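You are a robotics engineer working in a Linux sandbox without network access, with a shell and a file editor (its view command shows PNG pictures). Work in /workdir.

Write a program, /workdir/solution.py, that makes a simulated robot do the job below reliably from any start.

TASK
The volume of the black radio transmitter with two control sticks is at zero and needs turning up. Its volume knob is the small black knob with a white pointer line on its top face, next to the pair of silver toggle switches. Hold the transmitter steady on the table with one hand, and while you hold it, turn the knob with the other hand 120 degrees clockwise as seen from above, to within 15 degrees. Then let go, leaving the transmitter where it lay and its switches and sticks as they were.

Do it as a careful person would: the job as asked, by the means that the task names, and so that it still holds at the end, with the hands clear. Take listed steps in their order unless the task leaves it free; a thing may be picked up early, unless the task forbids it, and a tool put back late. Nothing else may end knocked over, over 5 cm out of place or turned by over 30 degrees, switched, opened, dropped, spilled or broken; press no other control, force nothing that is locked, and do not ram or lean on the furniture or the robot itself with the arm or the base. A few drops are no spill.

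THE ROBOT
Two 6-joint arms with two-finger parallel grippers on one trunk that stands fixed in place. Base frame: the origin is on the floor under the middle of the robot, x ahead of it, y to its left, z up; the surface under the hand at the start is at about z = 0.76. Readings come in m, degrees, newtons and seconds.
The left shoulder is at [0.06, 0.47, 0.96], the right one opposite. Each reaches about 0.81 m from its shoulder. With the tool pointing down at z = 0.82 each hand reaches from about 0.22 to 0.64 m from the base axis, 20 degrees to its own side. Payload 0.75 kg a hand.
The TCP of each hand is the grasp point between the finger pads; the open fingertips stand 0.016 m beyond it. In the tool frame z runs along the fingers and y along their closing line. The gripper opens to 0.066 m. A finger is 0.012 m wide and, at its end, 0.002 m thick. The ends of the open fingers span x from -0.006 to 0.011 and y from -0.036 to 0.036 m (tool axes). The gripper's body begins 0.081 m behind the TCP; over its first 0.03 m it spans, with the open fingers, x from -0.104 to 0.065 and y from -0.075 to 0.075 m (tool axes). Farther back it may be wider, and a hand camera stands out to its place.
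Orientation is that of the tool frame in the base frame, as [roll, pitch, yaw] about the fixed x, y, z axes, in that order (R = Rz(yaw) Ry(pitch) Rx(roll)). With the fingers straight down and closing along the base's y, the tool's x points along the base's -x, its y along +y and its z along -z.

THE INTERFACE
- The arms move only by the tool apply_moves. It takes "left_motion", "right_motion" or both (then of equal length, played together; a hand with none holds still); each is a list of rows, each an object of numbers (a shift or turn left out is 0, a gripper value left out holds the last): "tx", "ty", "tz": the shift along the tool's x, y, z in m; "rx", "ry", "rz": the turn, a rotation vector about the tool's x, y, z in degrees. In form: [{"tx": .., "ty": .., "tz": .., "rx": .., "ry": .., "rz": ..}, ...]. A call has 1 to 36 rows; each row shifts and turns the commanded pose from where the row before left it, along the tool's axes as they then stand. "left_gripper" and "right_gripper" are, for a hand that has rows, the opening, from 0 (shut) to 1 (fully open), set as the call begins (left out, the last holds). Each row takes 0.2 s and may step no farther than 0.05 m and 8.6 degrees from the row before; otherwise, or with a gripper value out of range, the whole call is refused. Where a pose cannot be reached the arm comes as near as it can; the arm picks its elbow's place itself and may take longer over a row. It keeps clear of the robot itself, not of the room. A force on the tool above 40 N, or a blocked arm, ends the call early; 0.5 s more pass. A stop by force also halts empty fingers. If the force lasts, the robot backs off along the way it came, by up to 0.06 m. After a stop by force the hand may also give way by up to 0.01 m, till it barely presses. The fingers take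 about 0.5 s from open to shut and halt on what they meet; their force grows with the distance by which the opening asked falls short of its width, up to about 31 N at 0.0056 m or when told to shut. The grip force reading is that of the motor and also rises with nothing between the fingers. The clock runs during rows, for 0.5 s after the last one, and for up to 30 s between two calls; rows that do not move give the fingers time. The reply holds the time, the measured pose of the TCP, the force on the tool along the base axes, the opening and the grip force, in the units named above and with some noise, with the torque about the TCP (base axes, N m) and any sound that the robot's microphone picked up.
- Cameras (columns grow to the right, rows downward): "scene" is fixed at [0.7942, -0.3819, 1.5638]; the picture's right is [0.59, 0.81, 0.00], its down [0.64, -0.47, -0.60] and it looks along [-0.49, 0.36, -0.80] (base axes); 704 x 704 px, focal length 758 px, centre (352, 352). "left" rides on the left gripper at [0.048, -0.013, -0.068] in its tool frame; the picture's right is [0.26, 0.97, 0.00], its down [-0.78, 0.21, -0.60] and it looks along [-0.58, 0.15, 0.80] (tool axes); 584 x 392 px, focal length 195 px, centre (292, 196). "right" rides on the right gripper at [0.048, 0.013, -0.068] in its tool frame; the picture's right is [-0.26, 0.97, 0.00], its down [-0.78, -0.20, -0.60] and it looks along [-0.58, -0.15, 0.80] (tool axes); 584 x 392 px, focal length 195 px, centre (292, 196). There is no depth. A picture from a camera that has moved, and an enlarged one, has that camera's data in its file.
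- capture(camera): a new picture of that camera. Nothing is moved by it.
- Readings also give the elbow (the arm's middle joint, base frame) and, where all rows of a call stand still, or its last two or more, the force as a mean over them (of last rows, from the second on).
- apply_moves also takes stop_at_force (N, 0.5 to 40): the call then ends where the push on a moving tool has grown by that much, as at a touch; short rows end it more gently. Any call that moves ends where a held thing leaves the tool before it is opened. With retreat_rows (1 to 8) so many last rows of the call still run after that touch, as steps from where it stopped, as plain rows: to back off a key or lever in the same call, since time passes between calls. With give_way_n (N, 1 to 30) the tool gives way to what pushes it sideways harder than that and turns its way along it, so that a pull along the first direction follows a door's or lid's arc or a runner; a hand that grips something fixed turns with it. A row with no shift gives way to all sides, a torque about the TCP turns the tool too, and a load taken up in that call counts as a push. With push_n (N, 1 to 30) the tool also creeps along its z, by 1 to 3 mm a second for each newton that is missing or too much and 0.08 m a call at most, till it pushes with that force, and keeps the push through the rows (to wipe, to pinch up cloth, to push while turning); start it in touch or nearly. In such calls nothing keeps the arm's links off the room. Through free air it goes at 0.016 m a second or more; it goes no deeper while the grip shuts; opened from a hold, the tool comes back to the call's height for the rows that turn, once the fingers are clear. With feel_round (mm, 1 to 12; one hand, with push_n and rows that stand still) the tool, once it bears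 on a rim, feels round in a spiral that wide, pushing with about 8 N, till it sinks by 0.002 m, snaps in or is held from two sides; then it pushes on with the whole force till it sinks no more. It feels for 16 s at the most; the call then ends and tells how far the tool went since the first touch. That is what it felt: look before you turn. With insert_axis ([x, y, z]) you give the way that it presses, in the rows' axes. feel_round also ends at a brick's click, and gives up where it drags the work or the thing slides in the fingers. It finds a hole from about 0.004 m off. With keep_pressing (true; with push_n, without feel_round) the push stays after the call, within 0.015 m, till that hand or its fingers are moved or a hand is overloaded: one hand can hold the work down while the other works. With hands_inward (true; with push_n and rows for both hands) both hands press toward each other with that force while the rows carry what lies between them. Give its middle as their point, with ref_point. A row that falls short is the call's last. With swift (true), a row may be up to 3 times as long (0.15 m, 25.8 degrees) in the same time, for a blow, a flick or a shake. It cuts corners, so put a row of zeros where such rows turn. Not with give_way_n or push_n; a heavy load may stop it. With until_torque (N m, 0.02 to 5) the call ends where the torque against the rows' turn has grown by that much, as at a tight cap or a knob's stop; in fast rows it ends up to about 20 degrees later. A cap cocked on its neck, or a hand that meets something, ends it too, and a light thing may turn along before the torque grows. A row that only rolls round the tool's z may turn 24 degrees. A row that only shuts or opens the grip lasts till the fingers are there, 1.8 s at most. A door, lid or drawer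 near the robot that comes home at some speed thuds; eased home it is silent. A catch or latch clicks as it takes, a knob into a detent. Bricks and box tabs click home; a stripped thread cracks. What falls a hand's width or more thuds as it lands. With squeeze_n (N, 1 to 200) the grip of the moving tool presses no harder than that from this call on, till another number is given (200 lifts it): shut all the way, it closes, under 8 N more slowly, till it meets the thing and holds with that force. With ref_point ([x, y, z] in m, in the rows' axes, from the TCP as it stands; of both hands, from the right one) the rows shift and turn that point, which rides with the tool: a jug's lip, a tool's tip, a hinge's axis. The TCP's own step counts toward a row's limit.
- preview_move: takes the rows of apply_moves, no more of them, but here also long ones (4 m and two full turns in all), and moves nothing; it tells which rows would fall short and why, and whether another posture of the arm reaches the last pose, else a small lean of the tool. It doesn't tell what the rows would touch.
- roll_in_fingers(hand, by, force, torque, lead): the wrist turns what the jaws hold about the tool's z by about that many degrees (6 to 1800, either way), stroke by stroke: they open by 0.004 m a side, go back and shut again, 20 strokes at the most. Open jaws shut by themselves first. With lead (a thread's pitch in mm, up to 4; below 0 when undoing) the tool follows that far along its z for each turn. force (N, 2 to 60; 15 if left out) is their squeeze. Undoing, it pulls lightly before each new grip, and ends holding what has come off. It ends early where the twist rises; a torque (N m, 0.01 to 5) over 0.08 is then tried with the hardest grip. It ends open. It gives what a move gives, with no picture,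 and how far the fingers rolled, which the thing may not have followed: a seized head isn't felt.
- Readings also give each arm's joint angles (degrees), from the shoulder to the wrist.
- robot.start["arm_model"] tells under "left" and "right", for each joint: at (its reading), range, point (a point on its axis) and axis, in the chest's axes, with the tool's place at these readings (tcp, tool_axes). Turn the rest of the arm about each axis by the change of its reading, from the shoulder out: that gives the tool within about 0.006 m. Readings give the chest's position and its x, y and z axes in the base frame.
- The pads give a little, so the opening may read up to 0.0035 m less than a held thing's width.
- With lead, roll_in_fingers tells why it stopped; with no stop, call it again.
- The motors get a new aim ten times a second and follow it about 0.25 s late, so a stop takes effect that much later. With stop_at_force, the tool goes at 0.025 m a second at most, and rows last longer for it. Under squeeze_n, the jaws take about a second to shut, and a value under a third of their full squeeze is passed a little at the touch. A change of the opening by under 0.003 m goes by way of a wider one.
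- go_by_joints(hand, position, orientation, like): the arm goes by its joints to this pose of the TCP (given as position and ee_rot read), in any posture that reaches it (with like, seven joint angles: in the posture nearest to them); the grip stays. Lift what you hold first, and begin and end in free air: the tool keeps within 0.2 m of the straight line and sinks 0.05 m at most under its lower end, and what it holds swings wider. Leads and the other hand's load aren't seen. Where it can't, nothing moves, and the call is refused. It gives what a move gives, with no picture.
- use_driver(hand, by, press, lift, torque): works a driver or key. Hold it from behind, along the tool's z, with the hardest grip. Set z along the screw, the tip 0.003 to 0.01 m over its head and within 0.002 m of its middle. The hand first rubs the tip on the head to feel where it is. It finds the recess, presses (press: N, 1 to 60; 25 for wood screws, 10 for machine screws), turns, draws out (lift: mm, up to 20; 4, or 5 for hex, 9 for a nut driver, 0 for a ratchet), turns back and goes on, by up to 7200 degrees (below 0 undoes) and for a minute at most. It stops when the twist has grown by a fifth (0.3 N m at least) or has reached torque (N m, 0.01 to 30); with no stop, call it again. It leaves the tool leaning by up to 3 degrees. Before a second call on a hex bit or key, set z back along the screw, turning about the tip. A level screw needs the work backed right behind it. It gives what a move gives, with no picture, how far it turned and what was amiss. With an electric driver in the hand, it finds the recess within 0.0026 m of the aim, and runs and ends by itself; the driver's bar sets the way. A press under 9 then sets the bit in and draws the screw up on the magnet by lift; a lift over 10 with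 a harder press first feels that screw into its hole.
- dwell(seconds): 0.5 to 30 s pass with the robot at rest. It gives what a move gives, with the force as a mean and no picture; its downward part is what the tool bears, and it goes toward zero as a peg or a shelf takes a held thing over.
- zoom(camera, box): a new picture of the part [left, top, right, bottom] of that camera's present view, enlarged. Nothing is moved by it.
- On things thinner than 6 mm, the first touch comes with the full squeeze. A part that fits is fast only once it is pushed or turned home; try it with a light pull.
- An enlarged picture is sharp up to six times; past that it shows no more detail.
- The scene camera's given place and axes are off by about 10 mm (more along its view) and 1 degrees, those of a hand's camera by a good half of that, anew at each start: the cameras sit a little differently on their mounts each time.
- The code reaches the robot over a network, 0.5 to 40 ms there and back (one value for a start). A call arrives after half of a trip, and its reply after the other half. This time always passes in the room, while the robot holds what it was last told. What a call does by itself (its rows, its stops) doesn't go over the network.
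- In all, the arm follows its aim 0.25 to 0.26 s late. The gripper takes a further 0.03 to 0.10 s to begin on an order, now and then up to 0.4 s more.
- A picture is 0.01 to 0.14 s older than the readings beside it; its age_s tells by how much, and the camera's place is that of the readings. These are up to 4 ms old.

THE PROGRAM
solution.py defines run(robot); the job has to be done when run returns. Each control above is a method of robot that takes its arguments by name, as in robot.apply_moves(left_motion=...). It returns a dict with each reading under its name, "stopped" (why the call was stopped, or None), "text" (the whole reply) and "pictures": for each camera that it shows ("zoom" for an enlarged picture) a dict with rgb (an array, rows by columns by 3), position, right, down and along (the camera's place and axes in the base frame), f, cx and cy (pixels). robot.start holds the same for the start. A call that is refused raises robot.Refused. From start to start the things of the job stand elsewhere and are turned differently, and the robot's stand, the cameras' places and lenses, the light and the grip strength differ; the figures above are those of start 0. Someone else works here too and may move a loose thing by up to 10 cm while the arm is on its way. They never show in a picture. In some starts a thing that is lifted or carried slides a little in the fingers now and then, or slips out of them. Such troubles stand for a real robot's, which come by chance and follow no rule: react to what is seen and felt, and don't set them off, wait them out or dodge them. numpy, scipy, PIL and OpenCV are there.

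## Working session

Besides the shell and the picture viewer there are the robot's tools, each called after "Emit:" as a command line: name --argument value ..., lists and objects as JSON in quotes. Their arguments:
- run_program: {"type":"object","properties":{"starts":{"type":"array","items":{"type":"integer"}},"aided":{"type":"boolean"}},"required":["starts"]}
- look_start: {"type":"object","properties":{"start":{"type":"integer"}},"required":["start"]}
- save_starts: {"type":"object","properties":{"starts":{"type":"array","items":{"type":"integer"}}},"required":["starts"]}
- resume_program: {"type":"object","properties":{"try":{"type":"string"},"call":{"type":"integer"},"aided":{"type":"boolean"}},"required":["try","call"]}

Start 0 reads:
time: 0.0
left_position: [0.2836, 0.0614, 1.0859]
left_ee_rot: [179.3, -0.4, 179.9]
left_force: [-0.5, -0.8, 1.1]
left_moment: [-0.04, -0.04, -0.02]
left_finger_gap: 0.0657
left_grasp_force: 0.0
left_joint angles: [61.3, 24.6, 0.0, 50.5, 0.0, 105.8, 61.2]
left_elbow: [0.1464, 0.3126, 1.2054]
right_position: [0.399, -0.2659, 1.0479]
right_ee_rot: [-179.7, -0.5, 180.0]
right_force: [-0.3, -0.6, 0.1]
right_moment: [0.0, 0.04, 0.01]
right_finger_gap: 0.066
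right_grasp_force: 0.0
right_joint angles: [31.1, 7.4, 0.0, 83.0, 0.0, 90.2, 31.0]
right_elbow: [0.145, -0.4182, 1.2502]
chest position: [-0.0, -0.0002, 0.9601]
chest axes: [[1.0, 0.0, 0.0], [0.0, 1.0, 0.0], [0.0, 0.0, 1.0]]
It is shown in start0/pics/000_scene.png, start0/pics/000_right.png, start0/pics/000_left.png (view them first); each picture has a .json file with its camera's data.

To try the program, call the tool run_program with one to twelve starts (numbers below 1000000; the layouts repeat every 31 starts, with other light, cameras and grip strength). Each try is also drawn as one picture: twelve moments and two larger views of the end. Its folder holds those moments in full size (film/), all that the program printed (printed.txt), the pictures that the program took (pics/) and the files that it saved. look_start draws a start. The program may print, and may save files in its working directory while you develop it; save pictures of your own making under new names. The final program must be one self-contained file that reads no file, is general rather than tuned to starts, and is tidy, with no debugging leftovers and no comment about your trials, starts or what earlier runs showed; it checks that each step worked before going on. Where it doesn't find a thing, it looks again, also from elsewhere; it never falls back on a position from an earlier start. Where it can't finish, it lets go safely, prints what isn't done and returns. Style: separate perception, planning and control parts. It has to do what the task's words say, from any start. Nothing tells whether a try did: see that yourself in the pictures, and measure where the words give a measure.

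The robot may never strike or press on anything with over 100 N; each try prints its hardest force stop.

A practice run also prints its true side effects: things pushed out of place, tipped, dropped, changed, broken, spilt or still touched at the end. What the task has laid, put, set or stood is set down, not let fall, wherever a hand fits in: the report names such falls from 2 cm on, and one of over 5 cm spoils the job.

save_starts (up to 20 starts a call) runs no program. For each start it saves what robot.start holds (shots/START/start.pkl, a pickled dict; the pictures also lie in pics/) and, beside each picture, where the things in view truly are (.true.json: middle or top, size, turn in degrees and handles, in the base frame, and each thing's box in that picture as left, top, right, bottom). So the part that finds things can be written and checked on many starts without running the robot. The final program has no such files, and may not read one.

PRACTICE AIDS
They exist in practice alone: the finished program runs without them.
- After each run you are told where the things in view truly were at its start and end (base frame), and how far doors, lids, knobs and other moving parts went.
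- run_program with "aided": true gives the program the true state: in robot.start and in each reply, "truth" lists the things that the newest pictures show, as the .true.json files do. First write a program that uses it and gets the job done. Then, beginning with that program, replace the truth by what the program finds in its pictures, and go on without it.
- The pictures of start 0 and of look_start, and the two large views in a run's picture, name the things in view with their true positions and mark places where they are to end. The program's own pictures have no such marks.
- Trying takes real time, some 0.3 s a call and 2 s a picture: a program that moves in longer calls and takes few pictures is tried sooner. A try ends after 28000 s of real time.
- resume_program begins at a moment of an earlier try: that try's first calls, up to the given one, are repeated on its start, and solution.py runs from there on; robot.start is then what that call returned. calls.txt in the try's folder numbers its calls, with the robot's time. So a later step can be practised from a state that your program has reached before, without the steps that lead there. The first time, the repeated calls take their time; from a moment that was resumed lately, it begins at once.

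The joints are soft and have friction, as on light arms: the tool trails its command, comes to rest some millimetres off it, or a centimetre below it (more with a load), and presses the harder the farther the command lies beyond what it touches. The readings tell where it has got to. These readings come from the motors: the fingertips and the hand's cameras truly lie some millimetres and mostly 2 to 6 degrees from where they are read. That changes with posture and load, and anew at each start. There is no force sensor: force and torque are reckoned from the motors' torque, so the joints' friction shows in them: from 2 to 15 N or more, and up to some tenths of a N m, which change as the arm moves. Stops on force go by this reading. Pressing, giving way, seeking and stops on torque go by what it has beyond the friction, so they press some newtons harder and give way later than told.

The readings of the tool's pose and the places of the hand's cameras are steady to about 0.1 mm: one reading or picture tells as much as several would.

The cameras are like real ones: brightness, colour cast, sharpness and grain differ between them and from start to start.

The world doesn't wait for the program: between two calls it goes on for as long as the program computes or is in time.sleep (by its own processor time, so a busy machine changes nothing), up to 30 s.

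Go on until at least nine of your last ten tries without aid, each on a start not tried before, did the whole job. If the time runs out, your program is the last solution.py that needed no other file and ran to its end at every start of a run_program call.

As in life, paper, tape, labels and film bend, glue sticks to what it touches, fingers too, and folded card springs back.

```bash
cd /workdir; ls -laR . | head -50; cat start0/pics/*.json; nproc; free -g; python3 -V; pip list 2>/dev/null
```

```text
.:
total 16
drwxr-xr-x  4 agent agent 4096 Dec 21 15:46 .
drwxr-xr-x 22 root  root  4096 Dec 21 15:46 ..
drwxr-xr-x  2 agent agent 4096 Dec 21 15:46 pics
drwxr-xr-x  3 agent agent 4096 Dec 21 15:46 start0

./pics:
total 8
drwxr-xr-x 2 agent agent 4096 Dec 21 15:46 .
drwxr-xr-x 4 agent agent 4096 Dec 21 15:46 ..

./start0:
total 12
drwxr-xr-x 3 agent agent 4096 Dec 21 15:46 .
drwxr-xr-x 4 agent agent 4096 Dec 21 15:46 ..
drwxr-xr-x 2 agent agent 4096 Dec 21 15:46 pics

./start0/pics:
total 1172
drwxr-xr-x 2 agent agent   4096 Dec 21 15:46 .
drwxr-xr-x 3 agent agent   4096 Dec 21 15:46 ..
-rw-r--r-- 1 agent agent    197 Jan  1  1970 000_left.json
-rw-r--r-- 1 agent agent 287465 Jan  1  1970 000_left.png
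-rw-r--r-- 1 agent agent    199 Jan  1  1970 000_right.json
-rw-r--r-- 1 agent agent 292800 Jan  1  1970 000_right.png
-rw-r--r-- 1 agent agent    196 Jan  1  1970 000_scene.json
-rw-r--r-- 1 agent agent 590409 Jan  1  1970 000_scene.png
{"position": [0.2364, 0.0484, 1.1528], "right": [-0.253, 0.9674, 0.0139], "down": [0.7798, 0.1955, 0.5948], "along": [0.5726, 0.1613, -0.8038], "f": 195.4, "cx": 292.0, "cy": 196.0, "age_s": 0.022}{"position": [0.3526, -0.2536, 1.1158], "right": [0.2567, 0.9664, -0.0076], "down": [0.78, -0.2025, 0.5922], "along": [0.5708, -0.1579, -0.8058], "f": 195.4, "cx": 292.0, "cy": 196.0, "age_s": 0.042}{"position": [0.7942, -0.3819, 1.5638], "right": [0.5905, 0.807, 0.0], "down": [0.6429, -0.4704, -0.6045], "along": [-0.4878, 0.357, -0.7966], "f": 758.3, "cx": 352.0, "cy": 352.0, "age_s": 0.019}2
               total        used        free      shared  buff/cache   available
Mem:               3           0           3           0           0           3
Swap:              0           0           0
Python 3.13.15
```

View /workdir/start0/pics/000_scene.png

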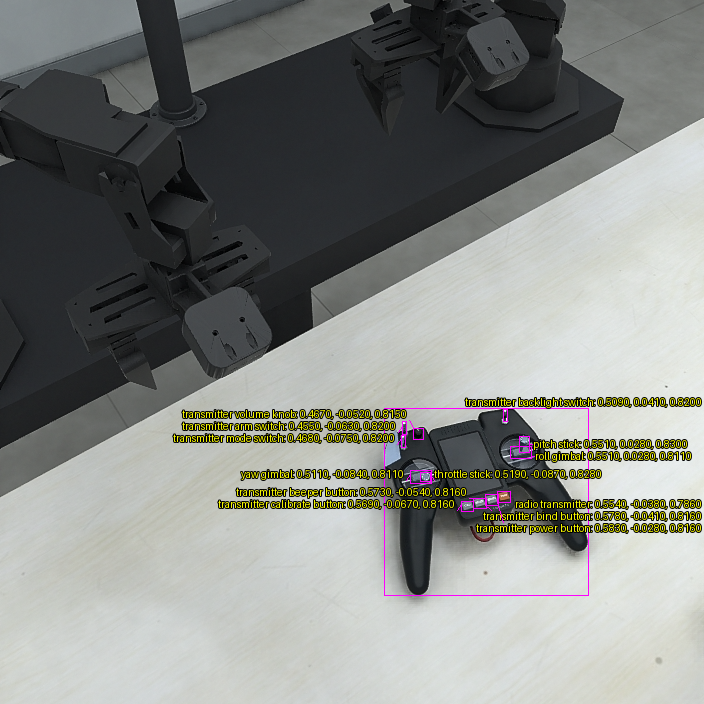

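View /workdir/start0/pics/000_right.png

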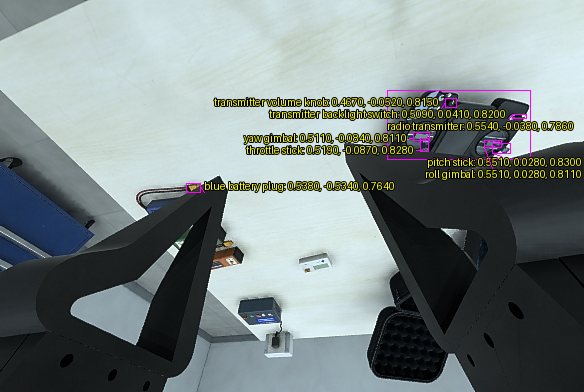

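View /workdir/start0/pics/000_left.png

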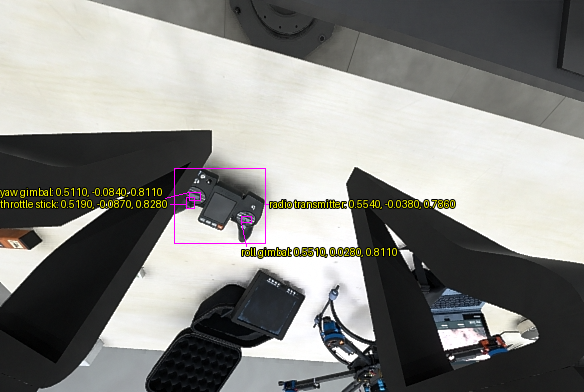

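Emit:
save_starts --starts '[0,1,2,3,4,5,6,7,8,9,10,11,12,13,14,15,16,17,18,19]'

```text
shots/0: start.pkl, pics/000_scene.true.json, pics/000_right.true.json, pics/000_left.true.json
shots/1: start.pkl, pics/000_scene.true.json, pics/000_right.true.json, pics/000_left.true.json
shots/2: start.pkl, pics/000_scene.true.json, pics/000_right.true.json, pics/000_left.true.json
shots/3: start.pkl, pics/000_scene.true.json, pics/000_right.true.json, pics/000_left.true.json
shots/4: start.pkl, pics/000_scene.true.json, pics/000_right.true.json, pics/000_left.true.json
shots/5: start.pkl, pics/000_scene.true.json, pics/000_right.true.json, pics/000_left.true.json
shots/6: start.pkl, pics/000_scene.true.json, pics/000_right.true.json, pics/000_left.true.json
shots/7: start.pkl, pics/000_scene.true.json, pics/000_right.true.json, pics/000_left.true.json
shots/8: start.pkl, pics/000_scene.true.json, pics/000_right.true.json, pics/000_left.true.json
shots/9: start.pkl, pics/000_scene.true.json, pics/000_right.true.json, pics/000_left.true.json
shots/10: start.pkl, pics/000_scene.true.json, pics/000_right.true.json, pics/000_left.true.json
shots/11: start.pkl, pics/000_scene.true.json, pics/000_right.true.json, pics/000_left.true.json
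shots/12: start.pkl, pics/000_scene.true.json, pics/000_right.true.json, pics/000_left.true.json
shots/13: start.pkl, pics/000_scene.true.json, pics/000_right.true.json, pics/000_left.true.json
shots/14: start.pkl, pics/000_scene.true.json, pics/000_right.true.json, pics/000_left.true.json
shots/15: start.pkl, pics/000_scene.true.json, pics/000_right.true.json, pics/000_left.true.json
shots/16: start.pkl, pics/000_scene.true.json, pics/000_right.true.json, pics/000_left.true.json
shots/17: start.pkl, pics/000_scene.true.json, pics/000_right.true.json, pics/000_left.true.json
shots/18: start.pkl, pics/000_scene.true.json, pics/000_right.true.json, pics/000_left.true.json
shots/19: start.pkl, pics/000_scene.true.json, pics/000_right.true.json, pics/000_left.true.json
```

```bash
cd /workdir; python3 -c "
import numpy, scipy, cv2, PIL
print(numpy.__version__, scipy.__version__, cv2.__version__, PIL.__version__)
import pkgutil
print(sorted(m.name for m in pkgutil.iter_modules() if not m.name.startswith('_')))
"; which gcc g++ cc
```

```text
2.3.5 1.16.1 4.12.0 12.3.0
['OpenGL', 'PIL', 'abc', 'absl', 'antigravity', 'argparse', 'array', 'ast', 'asyncio', 'base64', 'bdb', 'binascii', 'bisect', 'bz2', 'cProfile', 'calendar', 'cmath', 'cmd', 'code', 'codecs', 'codeop', 'collections', 'colorsys', 'compileall', 'concurrent', 'configparser', 'contextlib', 'contextvars', 'copy', 'copyreg', 'csv', 'ctypes', 'curses', 'cv2', 'dataclasses', 'datetime', 'dbm', 'decimal', 'difflib', 'dis', 'doctest', 'email', 'encodings', 'ensurepip', 'enum', 'etils', 'fcntl', 'filecmp', 'fileinput', 'fnmatch', 'fractions', 'fsspec', 'ftplib', 'functools', 'genericpath', 'getopt', 'getpass', 'gettext', 'glfw', 'glob', 'graphlib', 'grp', 'gzip', 'hashlib', 'heapq', 'hmac', 'html', 'http', 'idlelib', 'imaplib',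 'importlib', 'importlib_resources', 'inspect', 'io', 'ipaddress', 'json', 'keyword', 'linecache', 'locale', 'logging', 'lzma', 'mailbox', 'math', 'mimetypes', 'mmap', 'modulefinder', 'mujoco', 'multiprocessing', 'netrc', 'ntpath', 'nturl2path', 'numbers', 'numpy', 'opcode', 'operator', 'optparse', 'os', 'pathlib', 'pdb', 'pickle', 'pickletools', 'pkgutil', 'platform', 'plistlib', 'poplib', 'posixpath', 'pprint', 'profile', 'pstats', 'pty', 'py_compile', 'pyclbr', 'pydoc', 'pydoc_data', 'pyexpat', 'queue', 'quopri', 'random', 're', 'readline', 'reprlib', 'resource', 'rlcompleter', 'robot_link', 'runpy', 'sched', 'scipy', 'secrets', 'select', 'selectors', 'shelve', 'shlex', 'shutil', 'signal', 'site', 'smtplib', 'socket', 'socketserver', 'sqlite3', 'sre_compile', 'sre_constants', 'sre_parse', 'ssl', 'stat', 'statistics', 'string', 'stringprep', 'struct', 'subprocess', 'symtable', 'sysconfig', 'syslog', 'tabnanny', 'tarfile', 'tempfile', 'termios', 'test', 'textwrap', 'this', 'threading', 'timeit', 'tkinter', 'token', 'tokenize', 'tomllib', 'trace', 'traceback', 'tracemalloc', 'tty', 'turtle', 'turtledemo', 'types', 'typing', 'typing_extensions', 'unicodedata', 'unittest', 'urllib', 'uuid', 'venv', 'warnings', 'wave', 'weakref', 'webbrowser', 'wsgiref', 'xml', 'xmlrpc', 'xxlimited', 'xxlimited_35', 'xxsubtype', 'zipapp', 'zipfile', 'zipimport', 'zipp', 'zlib', 'zoneinfo']which: no gcc in (/usr/local/sbin:/usr/local/bin:/usr/sbin:/usr/bin:/sbin:/bin)
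which: no g++ in (/usr/local/sbin:/usr/local/bin:/usr/sbin:/usr/bin:/sbin:/bin)
which: no cc in (/usr/local/sbin:/usr/local/bin:/usr/sbin:/usr/bin:/sbin:/bin)
```

Emit:
save_starts --starts '[20,21,22,23,24,25,26,27,28,29,30,31,32,33,34,35,36,37,38,39]'

```text
shots/20: start.pkl, pics/000_scene.true.json, pics/000_right.true.json, pics/000_left.true.json
shots/21: start.pkl, pics/000_scene.true.json, pics/000_right.true.json, pics/000_left.true.json
shots/22: start.pkl, pics/000_scene.true.json, pics/000_right.true.json, pics/000_left.true.json
shots/23: start.pkl, pics/000_scene.true.json, pics/000_right.true.json, pics/000_left.true.json
shots/24: start.pkl, pics/000_scene.true.json, pics/000_right.true.json, pics/000_left.true.json
shots/25: start.pkl, pics/000_scene.true.json, pics/000_right.true.json, pics/000_left.true.json
shots/26: start.pkl, pics/000_scene.true.json, pics/000_right.true.json, pics/000_left.true.json
shots/27: start.pkl, pics/000_scene.true.json, pics/000_right.true.json, pics/000_left.true.json
shots/28: start.pkl, pics/000_scene.true.json, pics/000_right.true.json, pics/000_left.true.json
shots/29: start.pkl, pics/000_scene.true.json, pics/000_right.true.json, pics/000_left.true.json
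shots/30: start.pkl, pics/000_scene.true.json, pics/000_right.true.json, pics/000_left.true.json
shots/31: start.pkl, pics/000_scene.true.json, pics/000_right.true.json, pics/000_left.true.json
shots/32: start.pkl, pics/000_scene.true.json, pics/000_right.true.json, pics/000_left.true.json
shots/33: start.pkl, pics/000_scene.true.json, pics/000_right.true.json, pics/000_left.true.json
shots/34: start.pkl, pics/000_scene.true.json, pics/000_right.true.json, pics/000_left.true.json
shots/35: start.pkl, pics/000_scene.true.json, pics/000_right.true.json, pics/000_left.true.json
shots/36: start.pkl, pics/000_scene.true.json, pics/000_right.true.json, pics/000_left.true.json
shots/37: start.pkl, pics/000_scene.true.json, pics/000_right.true.json, pics/000_left.true.json
shots/38: start.pkl, pics/000_scene.true.json, pics/000_right.true.json, pics/000_left.true.json
shots/39: start.pkl, pics/000_scene.true.json, pics/000_right.true.json, pics/000_left.true.json
```

```bash
cd /workdir; ls shots/0 shots/0/pics; cat shots/0/pics/000_scene.true.json; echo; python3 -c "
import pickle, numpy as np
s=pickle.load(open('shots/0/start.pkl','rb'))
for k,v in s.items():
    if k=='pictures':
        for c,p in v.items(): print(c,{a:(b if a!='rgb' else b.shape) for a,b in p.items()})
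    else: print(k,':',v)
"
```

```text
shots/0:
pics
start.pkl

shots/0/pics:
000_left.json
000_left.png
000_left.true.json
000_right.json
000_right.png
000_right.true.json
000_scene.json
000_scene.png
000_scene.true.json
{"time_s": 0.0, "things": [{"name": "radio transmitter", "centre": [0.554, -0.038, 0.786], "size": [0.218, 0.178, 0.061], "yaw": 70.0, "tilt": 0, "foot_top_z": [0.756, 0.817], "box": [384, 408, 588, 595]}, {"name": "transmitter volume knob", "centre": [0.467, -0.052, 0.815], "handles": [[0.467, -0.052, 0.817]], "moves": "turns", "axis": [0.0, 0.0, -1.0], "pivot": [0.467, -0.052, 0.812], "now": 0.0, "shut_open": [0.0, 240.0], "box": [413, 428, 423, 439]}, {"name": "transmitter mode switch", "centre": [0.468, -0.075, 0.82], "handles": [[0.467, -0.074, 0.824]], "moves": "turns", "axis": [0.35, 0.94, 0.0], "pivot": [0.471, -0.076, 0.812], "now": -22.0, "shut_open": [-22.0, 22.0], "box": [401, 435, 405, 447]}, {"name": "throttle stick", "centre": [0.519, -0.087, 0.828], "handles": [[0.52, -0.087, 0.831]], "moves": "turns", "axis": [-0.35, -0.94, 0.0], "pivot": [0.511, -0.084, 0.808], "now": -25.0, "shut_open": [-25.0, 25.0], "box": [420, 472, 430, 481]}, {"name": "transmitter arm switch", "centre": [0.455, -0.063, 0.82], "handles": [[0.454, -0.063, 0.824]], "moves": "turns", "axis": [0.35, 0.94, 0.0], "pivot": [0.458, -0.064, 0.812], "now": -22.0, "shut_open": [-22.0, 22.0], "box": [402, 421, 406, 434]}, {"name": "yaw gimbal", "centre": [0.511, -0.084, 0.811], "moves": "turns", "axis": [-0.94, 0.35, 0.0], "pivot": [0.511, -0.084, 0.808], "now": 0.0, "shut_open": [0.0, 25.0], "box": [410, 470, 431, 483]}, {"name": "transmitter calibrate button", "centre": [0.569, -0.067, 0.816], "handles": [[0.569, -0.067, 0.818]], "moves": "slides", "axis": [0.0, 0.0, -1.0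], "now": -0.0, "shut_open": [0.0, 0.001], "box": [461, 501, 473, 511]}, {"name": "transmitter backlight switch", "centre": [0.509, 0.041, 0.82], "handles": [[0.507, 0.042, 0.824]], "moves": "turns", "axis": [0.35, 0.94, 0.0], "pivot": [0.512, 0.04, 0.812], "now": -22.0, "shut_open": [-22.0, 22.0], "box": [503, 409, 507, 421]}, {"name": "transmitter beeper button", "centre": [0.573, -0.054, 0.816], "handles": [[0.573, -0.054, 0.818]], "moves": "slides", "axis": [0.0, 0.0, -1.0], "now": -0.0, "shut_open": [0.0, 0.001], "box": [473, 498, 486, 508]}, {"name": "transmitter bind button", "centre": [0.578, -0.041, 0.816], "handles": [[0.578, -0.041, 0.818]], "moves": "slides", "axis": [0.0, 0.0, -1.0], "now": -0.0, "shut_open": [0.0, 0.001], "box": [485, 494, 498, 505]}, {"name": "pitch stick", "centre": [0.551, 0.028, 0.83], "handles": [[0.551, 0.028, 0.833]], "moves": "turns", "axis": [-0.35, -0.94, 0.0], "pivot": [0.551, 0.028, 0.808], "now": 0.0, "shut_open": [0.0, 25.0], "box": [519, 436, 529, 452]}, {"name": "transmitter power button", "centre": [0.583, -0.028, 0.816], "handles": [[0.583, -0.028, 0.818]], "moves": "slides", "axis": [0.0, 0.0, -1.0], "now": -0.0, "shut_open": [0.0, 0.001], "box": [497, 491, 510, 502]}, {"name": "roll gimbal", "centre": [0.551, 0.028, 0.811], "moves": "turns", "axis": [-0.94, 0.35, 0.0], "pivot": [0.551, 0.028, 0.808], "now": -0.0, "shut_open": [0.0, 25.0], "box": [510, 446, 531, 458]}, {"name": "blue battery plug", "centre": [0.538, -0.534, 0.764], "size": [0.016, 0.008, 0.031], "yaw": -6.0, "tilt": 89, "foot_top_z": [0.76, 0.769]}]}
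stopped : None
text : time: 0.0
left_position: [0.2836, 0.0614, 1.0859]
left_ee_rot: [179.3, -0.4, 179.9]
left_force: [-0.5, -0.8, 1.1]
left_moment: [-0.04, -0.04, -0.02]
left_finger_gap: 0.0657
left_grasp_force: 0.0
left_joint angles: [61.3, 24.6, 0.0, 50.5, 0.0, 105.8, 61.2]
left_elbow: [0.1464, 0.3126, 1.2054]
right_position: [0.399, -0.2659, 1.0479]
right_ee_rot: [-179.7, -0.5, 180.0]
right_force: [-0.3, -0.6, 0.1]
right_moment: [0.0, 0.04, 0.01]
right_finger_gap: 0.066
right_grasp_force: 0.0
right_joint angles: [31.1, 7.4, 0.0, 83.0, 0.0, 90.2, 31.0]
right_elbow: [0.145, -0.4182, 1.2502]
chest position: [-0.0, -0.0002, 0.9601]
chest axes: [[1.0, 0.0, 0.0], [0.0, 1.0, 0.0], [0.0, 0.0, 1.0]]
time : 0.0
left_position : [0.2836, 0.0614, 1.0859]
left_ee_rot : [179.3, -0.4, 179.9]
left_force : [-0.5, -0.8, 1.1]
left_moment : [-0.04, -0.04, -0.02]
left_finger_gap : 0.0657
left_grasp_force : 0.0
left_joint angles : [61.3, 24.6, 0.0, 50.5, 0.0, 105.8, 61.2]
left_elbow : [0.1464, 0.3126, 1.2054]
right_position : [0.399, -0.2659, 1.0479]
right_ee_rot : [-179.7, -0.5, 180.0]
right_force : [-0.3, -0.6, 0.1]
right_moment : [0.0, 0.04, 0.01]
right_finger_gap : 0.066
right_grasp_force : 0.0
right_joint angles : [31.1, 7.4, 0.0, 83.0, 0.0, 90.2, 31.0]
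right_elbow : [0.145, -0.4182, 1.2502]
chest position : [-0.0, -0.0002, 0.9601]
chest axes : [[1.0, 0.0, 0.0], [0.0, 1.0, 0.0], [0.0, 0.0, 1.0]]
scene {'position': array([ 0.7942, -0.3819,  1.5638]), 'right': array([0.5905, 0.807 , 0.    ]), 'down': array([ 0.6429, -0.4704, -0.6045]), 'along': array([-0.4878,  0.357 , -0.7966]), 'f': 758.3, 'cx': 352.0, 'cy': 352.0, 'age_s': 0.019, 'rgb': (704, 704, 3)}
right {'position': array([ 0.3526, -0.2536,  1.1158]), 'right': array([ 0.2567,  0.9664, -0.0076]), 'down': array([ 0.78  , -0.2025,  0.5922]), 'along': array([ 0.5708, -0.1579, -0.8058]), 'f': 195.4, 'cx': 292.0, 'cy': 196.0, 'age_s': 0.042, 'rgb': (392, 584, 3)}
left {'position': array([0.2364, 0.0484, 1.1528]), 'right': array([-0.253 ,  0.9674,  0.0139]), 'down': array([0.7798, 0.1955, 0.5948]), 'along': array([ 0.5726,  0.1613, -0.8038]), 'f': 195.4, 'cx': 292.0, 'cy': 196.0, 'age_s': 0.022, 'rgb': (392, 584, 3)}
arm_model : {'left': {'at': [61.31, 24.56, 0.0, 50.47, 0.01, 105.81, 61.18], 'range': [[-175.0, 175.0], [-104.0, 70.0], [0.0, 0.0], [2.0, 178.0], [-175.0, 175.0], [-105.0, 126.0], [-175.0, 175.0]], 'point': [[0.06, 0.47, -0.0481], [0.06, 0.47, 0.0], [0.06, 0.47, 0.0], [0.1459, 0.3131, 0.2481], [0.2386, 0.1436, 0.2997], [0.285, 0.0589, 0.3256], [0.2842, 0.0602, 0.2208]], 'axis': [[0.0, 0.0, -1.0], [0.8772, 0.4801, 0.0], [0.0, 0.0, 0.0], [0.8772, 0.4801, 0.0], [-0.4638, 0.8475, -0.2582], [0.8773, 0.48, -0.0002], [0.0073, -0.0128, 0.9999]], 'slides': [False, False, False, False, False, False, False], 'tcp': [0.2836, 0.0614, 0.1258], 'tool_axes': [[-1.0, 0.0015, 0.0065], [0.0016, 0.9999, 0.0128], [-0.0065, 0.0128, -0.9999]]}, 'right': {'at': [31.05, 7.39, 0.0, 83.03, -0.01, 90.2, 30.97], 'range': [[-175.0, 175.0], [-104.0, 70.0], [0.0, 0.0], [2.0, 178.0], [-175.0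, 175.0], [-105.0, 126.0], [-175.0, 175.0]], 'point': [[0.06, -0.47, -0.048], [0.06, -0.47, 0.0], [0.06, -0.47, 0.0], [0.1436, -0.4196, 0.2898], [0.315, -0.3165, 0.2884], [0.4006, -0.2649, 0.2877], [0.3997, -0.2655, 0.1829]], 'axis': [[0.0, 0.0, 1.0], [-0.5158, 0.8567, 0.0], [0.0, 0.0, 0.0], [-0.5158, 0.8567, 0.0], [0.8567, 0.5158, -0.0073], [-0.5158, 0.8567, -0.0001], [-0.0092, -0.0057, -0.9999]], 'slides': [False, False, False, False, False, False, False], 'tcp': [0.3989, -0.266, 0.0879], 'tool_axes': [[-1.0, -0.0007, 0.0084], [-0.0007, 1.0, -0.0057], [-0.0084, -0.0057, -0.9999]]}}
```

```bash
cd /workdir; cat > survey.py <<'E'
import pickle, json, numpy as np, glob, cv2
ims=[]
for i in range(40):
    s=pickle.load(open(f'shots/{i}/start.pkl','rb'))
    th={}
    for c in ('scene','left','right'):
        for t in json.load(open(f'shots/{i}/pics/000_{c}.true.json'))['things']:
            th.setdefault(t['name'],t)
    T=th.get('radio transmitter'); K=th.get('transmitter volume knob')
    p=s['pictures']['scene']
    print(i,T and (T['centre'],T['size'],T['yaw'],T['foot_top_z']),K and (K['pivot'],K['now'],K['shut_open']),'cam',p['position'],p['f'],'ch',s['chest position'],s['left_position'],s['right_position'], s['pictures']['left']['f'])
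    print('      ',[n for n in th if not any(w in n for w in('transmitter','stick','gimbal'))])
    im=cv2.resize(p['rgb'],(352,352),interpolation=cv2.INTER_AREA)
    cv2.putText(im,str(i),(5,20),0,0.7,(255,0,0),2)
    ims.append(im)
for k in range(2):
    g=np.vstack([np.hstack(ims[k*20+r*5:k*20+r*5+5]) for r in range(4)])
    cv2.imwrite(f'pics/survey{k}.png',g[...,::-1])
E
python3 survey.py
```

```text
0 ([0.554, -0.038, 0.786], [0.218, 0.178, 0.061], 70.0, [0.756, 0.817]) ([0.467, -0.052, 0.812], 0.0, [0.0, 240.0]) cam [ 0.7942 -0.3819  1.5638] 758.3 ch [-0.0, -0.0002, 0.9601] [0.2836, 0.0614, 1.0859] [0.399, -0.2659, 1.0479] 195.4
       ['blue battery plug']
1 ([0.336, 0.206, 0.786], [0.218, 0.178, 0.061], -164.0, [0.756, 0.817]) ([0.4, 0.144, 0.812], 0.0, [0.0, 240.0]) cam [ 1.0686 -0.2359  1.4689] 632.4 ch [-0.0001, -0.0, 0.9601] [0.2914, 0.301, 1.1715] [0.3959, -0.4699, 1.0363] 195.4
       []
2 ([0.396, 0.054, 0.786], [0.218, 0.178, 0.061], 115.0, [0.756, 0.817]) ([0.346, -0.019, 0.812], 0.0, [0.0, 240.0]) cam [ 0.8896 -0.1628  1.3894] 796.2 ch [0.0, 0.0001, 0.96] [0.3121, 0.1679, 1.0475] [0.3176, -0.1565, 1.0476] 195.4
       ['blue battery plug', 'blue flight battery']
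3 ([0.464, 0.007, 0.786], [0.218, 0.178, 0.061], 39.0, [0.756, 0.817]) ([0.382, 0.039, 0.812], 0.0, [0.0, 240.0]) cam [0.6391 0.4333 1.6029] 967.1 ch [0.0, 0.0001, 0.9598] [0.3564, 0.2187, 1.0473] [0.2686, -0.1076, 1.0753] 195.4
       []
4 ([0.482, 0.009, 0.786], [0.218, 0.178, 0.061], 60.0, [0.756, 0.817]) ([0.393, 0.008, 0.812], 0.0, [0.0, 240.0]) cam [1.1959 0.0259 1.736 ] 967.1 ch [-0.0, -0.0, 0.9601] [0.333, 0.1191, 1.0464] [0.2702, -0.1053, 1.0769] 195.4
       []
5 ([0.408, -0.039, 0.786], [0.218, 0.178, 0.061], 28.0, [0.756, 0.817]) ([0.333, 0.008, 0.812], 0.0, [0.0, 240.0]) cam [0.8815 0.0282 1.4924] 819.5 ch [-0.0, -0.0001, 0.9601] [0.3306, 0.1277, 1.0471] [0.2744, -0.0937, 1.0911] 195.4
       []
6 ([0.549, 0.001, 0.786], [0.218, 0.178, 0.061], 80.0, [0.756, 0.817]) ([0.465, -0.029, 0.812], 0.0, [0.0, 240.0]) cam [ 0.9391 -0.218   1.4828] 761.4 ch [0.0002, 0.0, 0.96] [0.2663, 0.1158, 1.0837] [0.3144, -0.1629, 1.0925] 195.4
       ['blue battery plug']
7 ([0.446, 0.009, 0.786], [0.218, 0.178, 0.061], 158.0, [0.756, 0.817]) ([0.459, -0.078, 0.812], 0.0, [0.0, 240.0]) cam [0.7111 0.2773 1.5138] 967.1 ch [-0.0001, -0.0002, 0.9599] [0.2706, 0.1045, 1.1053] [0.398, -0.2531, 1.0479] 195.4
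       ['blue battery plug', 'blue flight battery', 'green battery plug']
8 ([0.477, 0.058, 0.786], [0.218, 0.178, 0.061], 58.0, [0.756, 0.817]) ([0.389, 0.061, 0.812], 0.0, [0.0, 240.0]) cam [ 0.7052 -0.2388  1.6037] 766.0 ch [0.0, -0.0001, 0.96] [0.2828, 0.2134, 1.1284] [0.2727, -0.0995, 1.0719] 195.4
       []
9 ([0.451, 0.179, 0.786], [0.218, 0.178, 0.061], 148.0, [0.756, 0.817]) ([0.448, 0.091, 0.812], 0.0, [0.0, 240.0]) cam [0.9504 0.2473 1.4338] 780.4 ch [-0.0, -0.0, 0.96] [0.308, 0.2828, 1.1562] [0.2837, -0.0592, 1.0467] 195.4
       []
10 ([0.525, 0.024, 0.786], [0.218, 0.178, 0.061], 123.0, [0.756, 0.817]) ([0.484, -0.055, 0.812], 0.0, [0.0, 240.0]) cam [1.     0.3245 1.3541] 967.1 ch [-0.0001, -0.0001, 0.96] [0.2661, 0.1168, 1.0692] [0.321, -0.1499, 1.0474] 195.4
       ['blue battery plug', 'blue flight battery']
11 ([0.445, -0.011, 0.786], [0.218, 0.178, 0.061], 124.0, [0.756, 0.817]) ([0.406, -0.09, 0.812], 0.0, [0.0, 240.0]) cam [ 0.9865 -0.093   1.3742] 823.0 ch [-0.0001, -0.0, 0.9598] [0.2815, 0.0692, 1.0471] [0.3664, -0.2021, 1.0477] 195.4
       []
12 ([0.436, 0.013, 0.786], [0.218, 0.178, 0.061], 99.0, [0.756, 0.817]) ([0.367, -0.043, 0.812], 0.0, [0.0, 240.0]) cam [0.8391 0.2267 1.4222] 913.8 ch [0.0001, -0.0001, 0.9602] [0.3336, 0.1196, 1.0468] [0.3623, -0.2087, 1.0479] 195.4
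       []
13 ([0.422, 0.032, 0.786], [0.218, 0.178, 0.061], 70.0, [0.756, 0.817]) ([0.335, 0.018, 0.812], 0.0, [0.0, 240.0]) cam [-0.0504  0.3316  1.5722] 967.1 ch [-0.0, -0.0001, 0.9599] [0.3094, 0.1723, 1.083] [0.3347, -0.1152, 1.0463] 195.4
       []
14 ([0.478, 0.054, 0.786], [0.218, 0.178, 0.061], 152.0, [0.756, 0.817]) ([0.481, -0.035, 0.812], 0.0, [0.0, 240.0]) cam [0.9712 0.176  1.4261] 888.9 ch [0.0, 0.0001, 0.9601] [0.2722, 0.1009, 1.0881] [0.335, -0.1139, 1.0462] 195.4
       []
15 ([0.438, 0.207, 0.786], [0.218, 0.178, 0.061], 73.0, [0.756, 0.817]) ([0.351, 0.188, 0.812], 0.0, [0.0, 240.0]) cam [-0.2469  0.3775  1.3897] 967.1 ch [-0.0001, 0.0, 0.9598] [0.314, 0.3292, 1.0878] [0.2898, 0.0085, 1.0461] 195.4
       []
16 ([0.586, -0.022, 0.786], [0.218, 0.178, 0.061], 34.0, [0.756, 0.817]) ([0.507, 0.017, 0.812], 0.0, [0.0, 240.0]) cam [1.0536 0.1132 1.4737] 860.1 ch [-0.0001, 0.0001, 0.9599] [0.3303, 0.1286, 1.0472] [0.3148, -0.1629, 1.0474] 195.4
       []
17 ([0.453, -0.098, 0.786], [0.218, 0.178, 0.061], 37.0, [0.756, 0.817]) ([0.372, -0.062, 0.812], 0.0, [0.0, 240.0]) cam [ 0.9685 -0.0931  1.4485] 802.5 ch [0.0001, 0.0001, 0.96] [0.2817, 0.0711, 1.0472] [0.3132, -0.1655, 1.0916] 195.4
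       []
18 ([0.424, 0.152, 0.786], [0.218, 0.178, 0.061], 135.0, [0.756, 0.817]) ([0.401, 0.067, 0.812], 0.0, [0.0, 240.0]) cam [0.8196 0.265  1.5161] 847.1 ch [0.0001, 0.0001, 0.96] [0.2989, 0.1905, 1.1272] [0.2806, -0.0737, 1.0464] 195.4
       []
19 ([0.477, -0.038, 0.786], [0.218, 0.178, 0.061], 57.0, [0.756, 0.817]) ([0.388, -0.033, 0.812], 0.0, [0.0, 240.0]) cam [0.7887 0.2626 1.5609] 967.1 ch [0.0001, 0.0001, 0.9601] [0.3317, 0.1246, 1.0473] [0.2664, -0.1159, 1.0931] 195.4
       []
20 ([0.435, 0.026, 0.786], [0.218, 0.178, 0.061], 84.0, [0.756, 0.817]) ([0.354, -0.009, 0.812], 0.0, [0.0, 240.0]) cam [ 1.1077 -0.0652  1.7225] 967.1 ch [0.0, 0.0, 0.96] [0.2752, 0.0933, 1.085] [0.2669, -0.1144, 1.08] 195.4
       []
21 ([0.541, 0.024, 0.786], [0.218, 0.178, 0.061], 70.0, [0.756, 0.817]) ([0.453, 0.009, 0.812], 0.0, [0.0, 240.0]) cam [ 0.7941 -0.29    1.5672] 772.9 ch [0.0001, 0.0001, 0.9601] [0.2701, 0.1075, 1.1095] [0.3304, -0.128, 1.0479] 195.4
       []
22 ([0.566, 0.039, 0.786], [0.218, 0.178, 0.061], 125.0, [0.756, 0.817]) ([0.529, -0.041, 0.812], 0.0, [0.0, 240.0]) cam [ 0.9249 -0.1765  1.5459] 776.3 ch [-0.0001, -0.0001, 0.9601] [0.3351, 0.1156, 1.047] [0.3202, -0.1512, 1.0482] 195.4
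       []
23 ([0.429, -0.052, 0.786], [0.218, 0.178, 0.061], 149.0, [0.756, 0.817]) ([0.426, -0.14, 0.812], 0.0, [0.0, 240.0]) cam [ 0.8372 -0.5484  1.8558] 967.1 ch [-0.0, 0.0001, 0.96] [0.2884, 0.0318, 1.046] [0.4262, -0.3401, 1.048] 195.4
       ['blue battery plug', 'blue flight battery', 'blue battery minus lead', 'blue battery plus lead', 'green battery plug', 'green flight battery']
24 ([0.571, -0.027, 0.786], [0.218, 0.178, 0.061], 19.0, [0.756, 0.817]) ([0.505, 0.031, 0.812], 0.0, [0.0, 240.0]) cam [ 0.8917 -0.4103  1.4669] 755.7 ch [-0.0, 0.0, 0.9601] [0.3057, 0.1791, 1.0758] [0.2725, -0.1001, 1.071] 195.4
       []
25 ([0.523, 0.02, 0.786], [0.218, 0.178, 0.061], 43.0, [0.756, 0.817]) ([0.438, 0.045, 0.812], 0.0, [0.0, 240.0]) cam [0.732  0.4835 1.5074] 949.4 ch [-0.0, -0.0001, 0.9599] [0.2605, 0.1279, 1.091] [0.2811, -0.0703, 1.0466] 195.4
       []
26 ([0.467, 0.215, 0.786], [0.218, 0.178, 0.061], 69.0, [0.756, 0.817]) ([0.38, 0.202, 0.812], 0.0, [0.0, 240.0]) cam [1.0495 0.4266 1.4376] 577.4 ch [0.0001, -0.0, 0.9598] [0.3633, 0.4584, 1.1304] [0.3963, -0.4692, 1.0373] 195.4
       ['blue battery plug', 'blue battery plus lead', 'blue battery minus lead', 'blue flight battery', 'green battery plug', 'green battery plus lead', 'green battery minus lead', 'green flight battery', 'front right motor']
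27 ([0.586, -0.028, 0.786], [0.218, 0.178, 0.061], 92.0, [0.756, 0.817]) ([0.511, -0.075, 0.812], 0.0, [0.0, 240.0]) cam [ 1.0165 -0.2041  1.5614] 651.8 ch [0.0, -0.0, 0.9599] [0.3524, 0.6861, 1.0353] [0.3057, -0.1788, 1.0837] 195.4
       ['video receiver', 'first goggles side strap', 'first receiver stub antenna', 'front left motor', 'goggles head pad', 'goggles top strap', 'second receiver stub antenna', 'first receiver paddle antenna']
28 ([0.409, -0.015, 0.786], [0.218, 0.178, 0.061], 22.0, [0.756, 0.817]) ([0.339, 0.04, 0.812], 0.0, [0.0, 240.0]) cam [0.9202 0.1649 1.4233] 907.1 ch [-0.0001, 0.0001, 0.9603] [0.3091, 0.1743, 1.1004] [0.2695, -0.1072, 1.0737] 195.4
       []
29 ([0.448, 0.048, 0.786], [0.218, 0.178, 0.061], 134.0, [0.756, 0.817]) ([0.424, -0.037, 0.812], 0.0, [0.0, 240.0]) cam [0.34   0.6179 1.4182] 899.1 ch [-0.0, 0.0003, 0.96] [0.2702, 0.1057, 1.0893] [0.3261, -0.1379, 1.0471] 195.4
       []
30 ([0.503, 0.0, 0.786], [0.218, 0.178, 0.061], 64.0, [0.756, 0.817]) ([0.415, -0.005, 0.812], 0.0, [0.0, 240.0]) cam [ 1.0012 -0.011   1.4372] 796.9 ch [-0.0, -0.0001, 0.96] [0.276, 0.0889, 1.1088] [0.3168, -0.1586, 1.0901] 195.4
       []
31 ([0.554, -0.038, 0.786], [0.218, 0.178, 0.061], 70.0, [0.756, 0.817]) ([0.467, -0.052, 0.812], 0.0, [0.0, 240.0]) cam [ 0.9479 -0.4144  1.4098] 771.0 ch [0.0001, 0.0, 0.9601] [0.2788, 0.0812, 1.0789] [0.3913, -0.2455, 1.0479] 195.4
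       ['blue battery plug']
32 ([0.336, 0.206, 0.786], [0.218, 0.178, 0.061], -164.0, [0.756, 0.817]) ([0.4, 0.144, 0.812], 0.0, [0.0, 240.0]) cam [ 0.847  -0.4961  1.555 ] 967.1 ch [0.0, 0.0, 0.96] [0.2995, 0.2931, 1.1578] [0.3959, -0.4698, 1.0359] 195.4
       []
33 ([0.396, 0.054, 0.786], [0.218, 0.178, 0.061], 115.0, [0.756, 0.817]) ([0.346, -0.019, 0.812], 0.0, [0.0, 240.0]) cam [0.8941 0.1993 1.3783] 881.7 ch [0.0, 0.0001, 0.9601] [0.3154, 0.1622, 1.1026] [0.3137, -0.1643, 1.0479] 195.4
       ['blue battery plug', 'blue flight battery']
34 ([0.464, 0.007, 0.786], [0.218, 0.178, 0.061], 39.0, [0.756, 0.817]) ([0.382, 0.039, 0.812], 0.0, [0.0, 240.0]) cam [1.0111 0.0249 1.4083] 820.5 ch [-0.0, 0.0, 0.9599] [0.3022, 0.1847, 1.0937] [0.34, -0.0966, 1.0462] 195.4
       []
35 ([0.482, 0.009, 0.786], [0.218, 0.178, 0.061], 60.0, [0.756, 0.817]) ([0.393, 0.008, 0.812], 0.0, [0.0, 240.0]) cam [-0.037   0.4302  1.5061] 967.1 ch [-0.0001, -0.0001, 0.96] [0.3635, 0.2066, 1.0472] [0.2762, -0.0891, 1.0912] 195.4
       []
36 ([0.408, -0.039, 0.786], [0.218, 0.178, 0.061], 28.0, [0.756, 0.817]) ([0.333, 0.008, 0.812], 0.0, [0.0, 240.0]) cam [1.1474 0.3988 1.5997] 967.1 ch [0.0001, -0.0001, 0.9601] [0.3211, 0.1499, 1.0678] [0.3171, -0.1588, 1.0955] 195.4
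       []
37 ([0.549, 0.001, 0.786], [0.218, 0.178, 0.061], 80.0, [0.756, 0.817]) ([0.465, -0.029, 0.812], 0.0, [0.0, 240.0]) cam [1.2457 0.3487 1.6285] 967.1 ch [0.0001, -0.0, 0.96] [0.3236, 0.1451, 1.0474] [0.3208, -0.1492, 1.0476] 195.4
       ['blue battery plug', 'blue flight battery', 'blue battery minus lead']
38 ([0.446, 0.009, 0.786], [0.218, 0.178, 0.061], 158.0, [0.756, 0.817]) ([0.459, -0.078, 0.812], 0.0, [0.0, 240.0]) cam [ 0.975  -0.2014  1.3409] 833.4 ch [-0.0, 0.0, 0.9603] [0.27, 0.1061, 1.1064] [0.3824, -0.2415, 1.0476] 195.4
       ['blue flight battery', 'blue battery minus lead', 'green battery plug']
39 ([0.477, 0.058, 0.786], [0.218, 0.178, 0.061], 58.0, [0.756, 0.817]) ([0.389, 0.061, 0.812], 0.0, [0.0, 240.0]) cam [0.8649 0.505  1.4159] 967.1 ch [0.0, -0.0, 0.96] [0.3341, 0.2517, 1.0484] [0.2855, -0.0523, 1.0695] 195.4
       ['front right motor']
```

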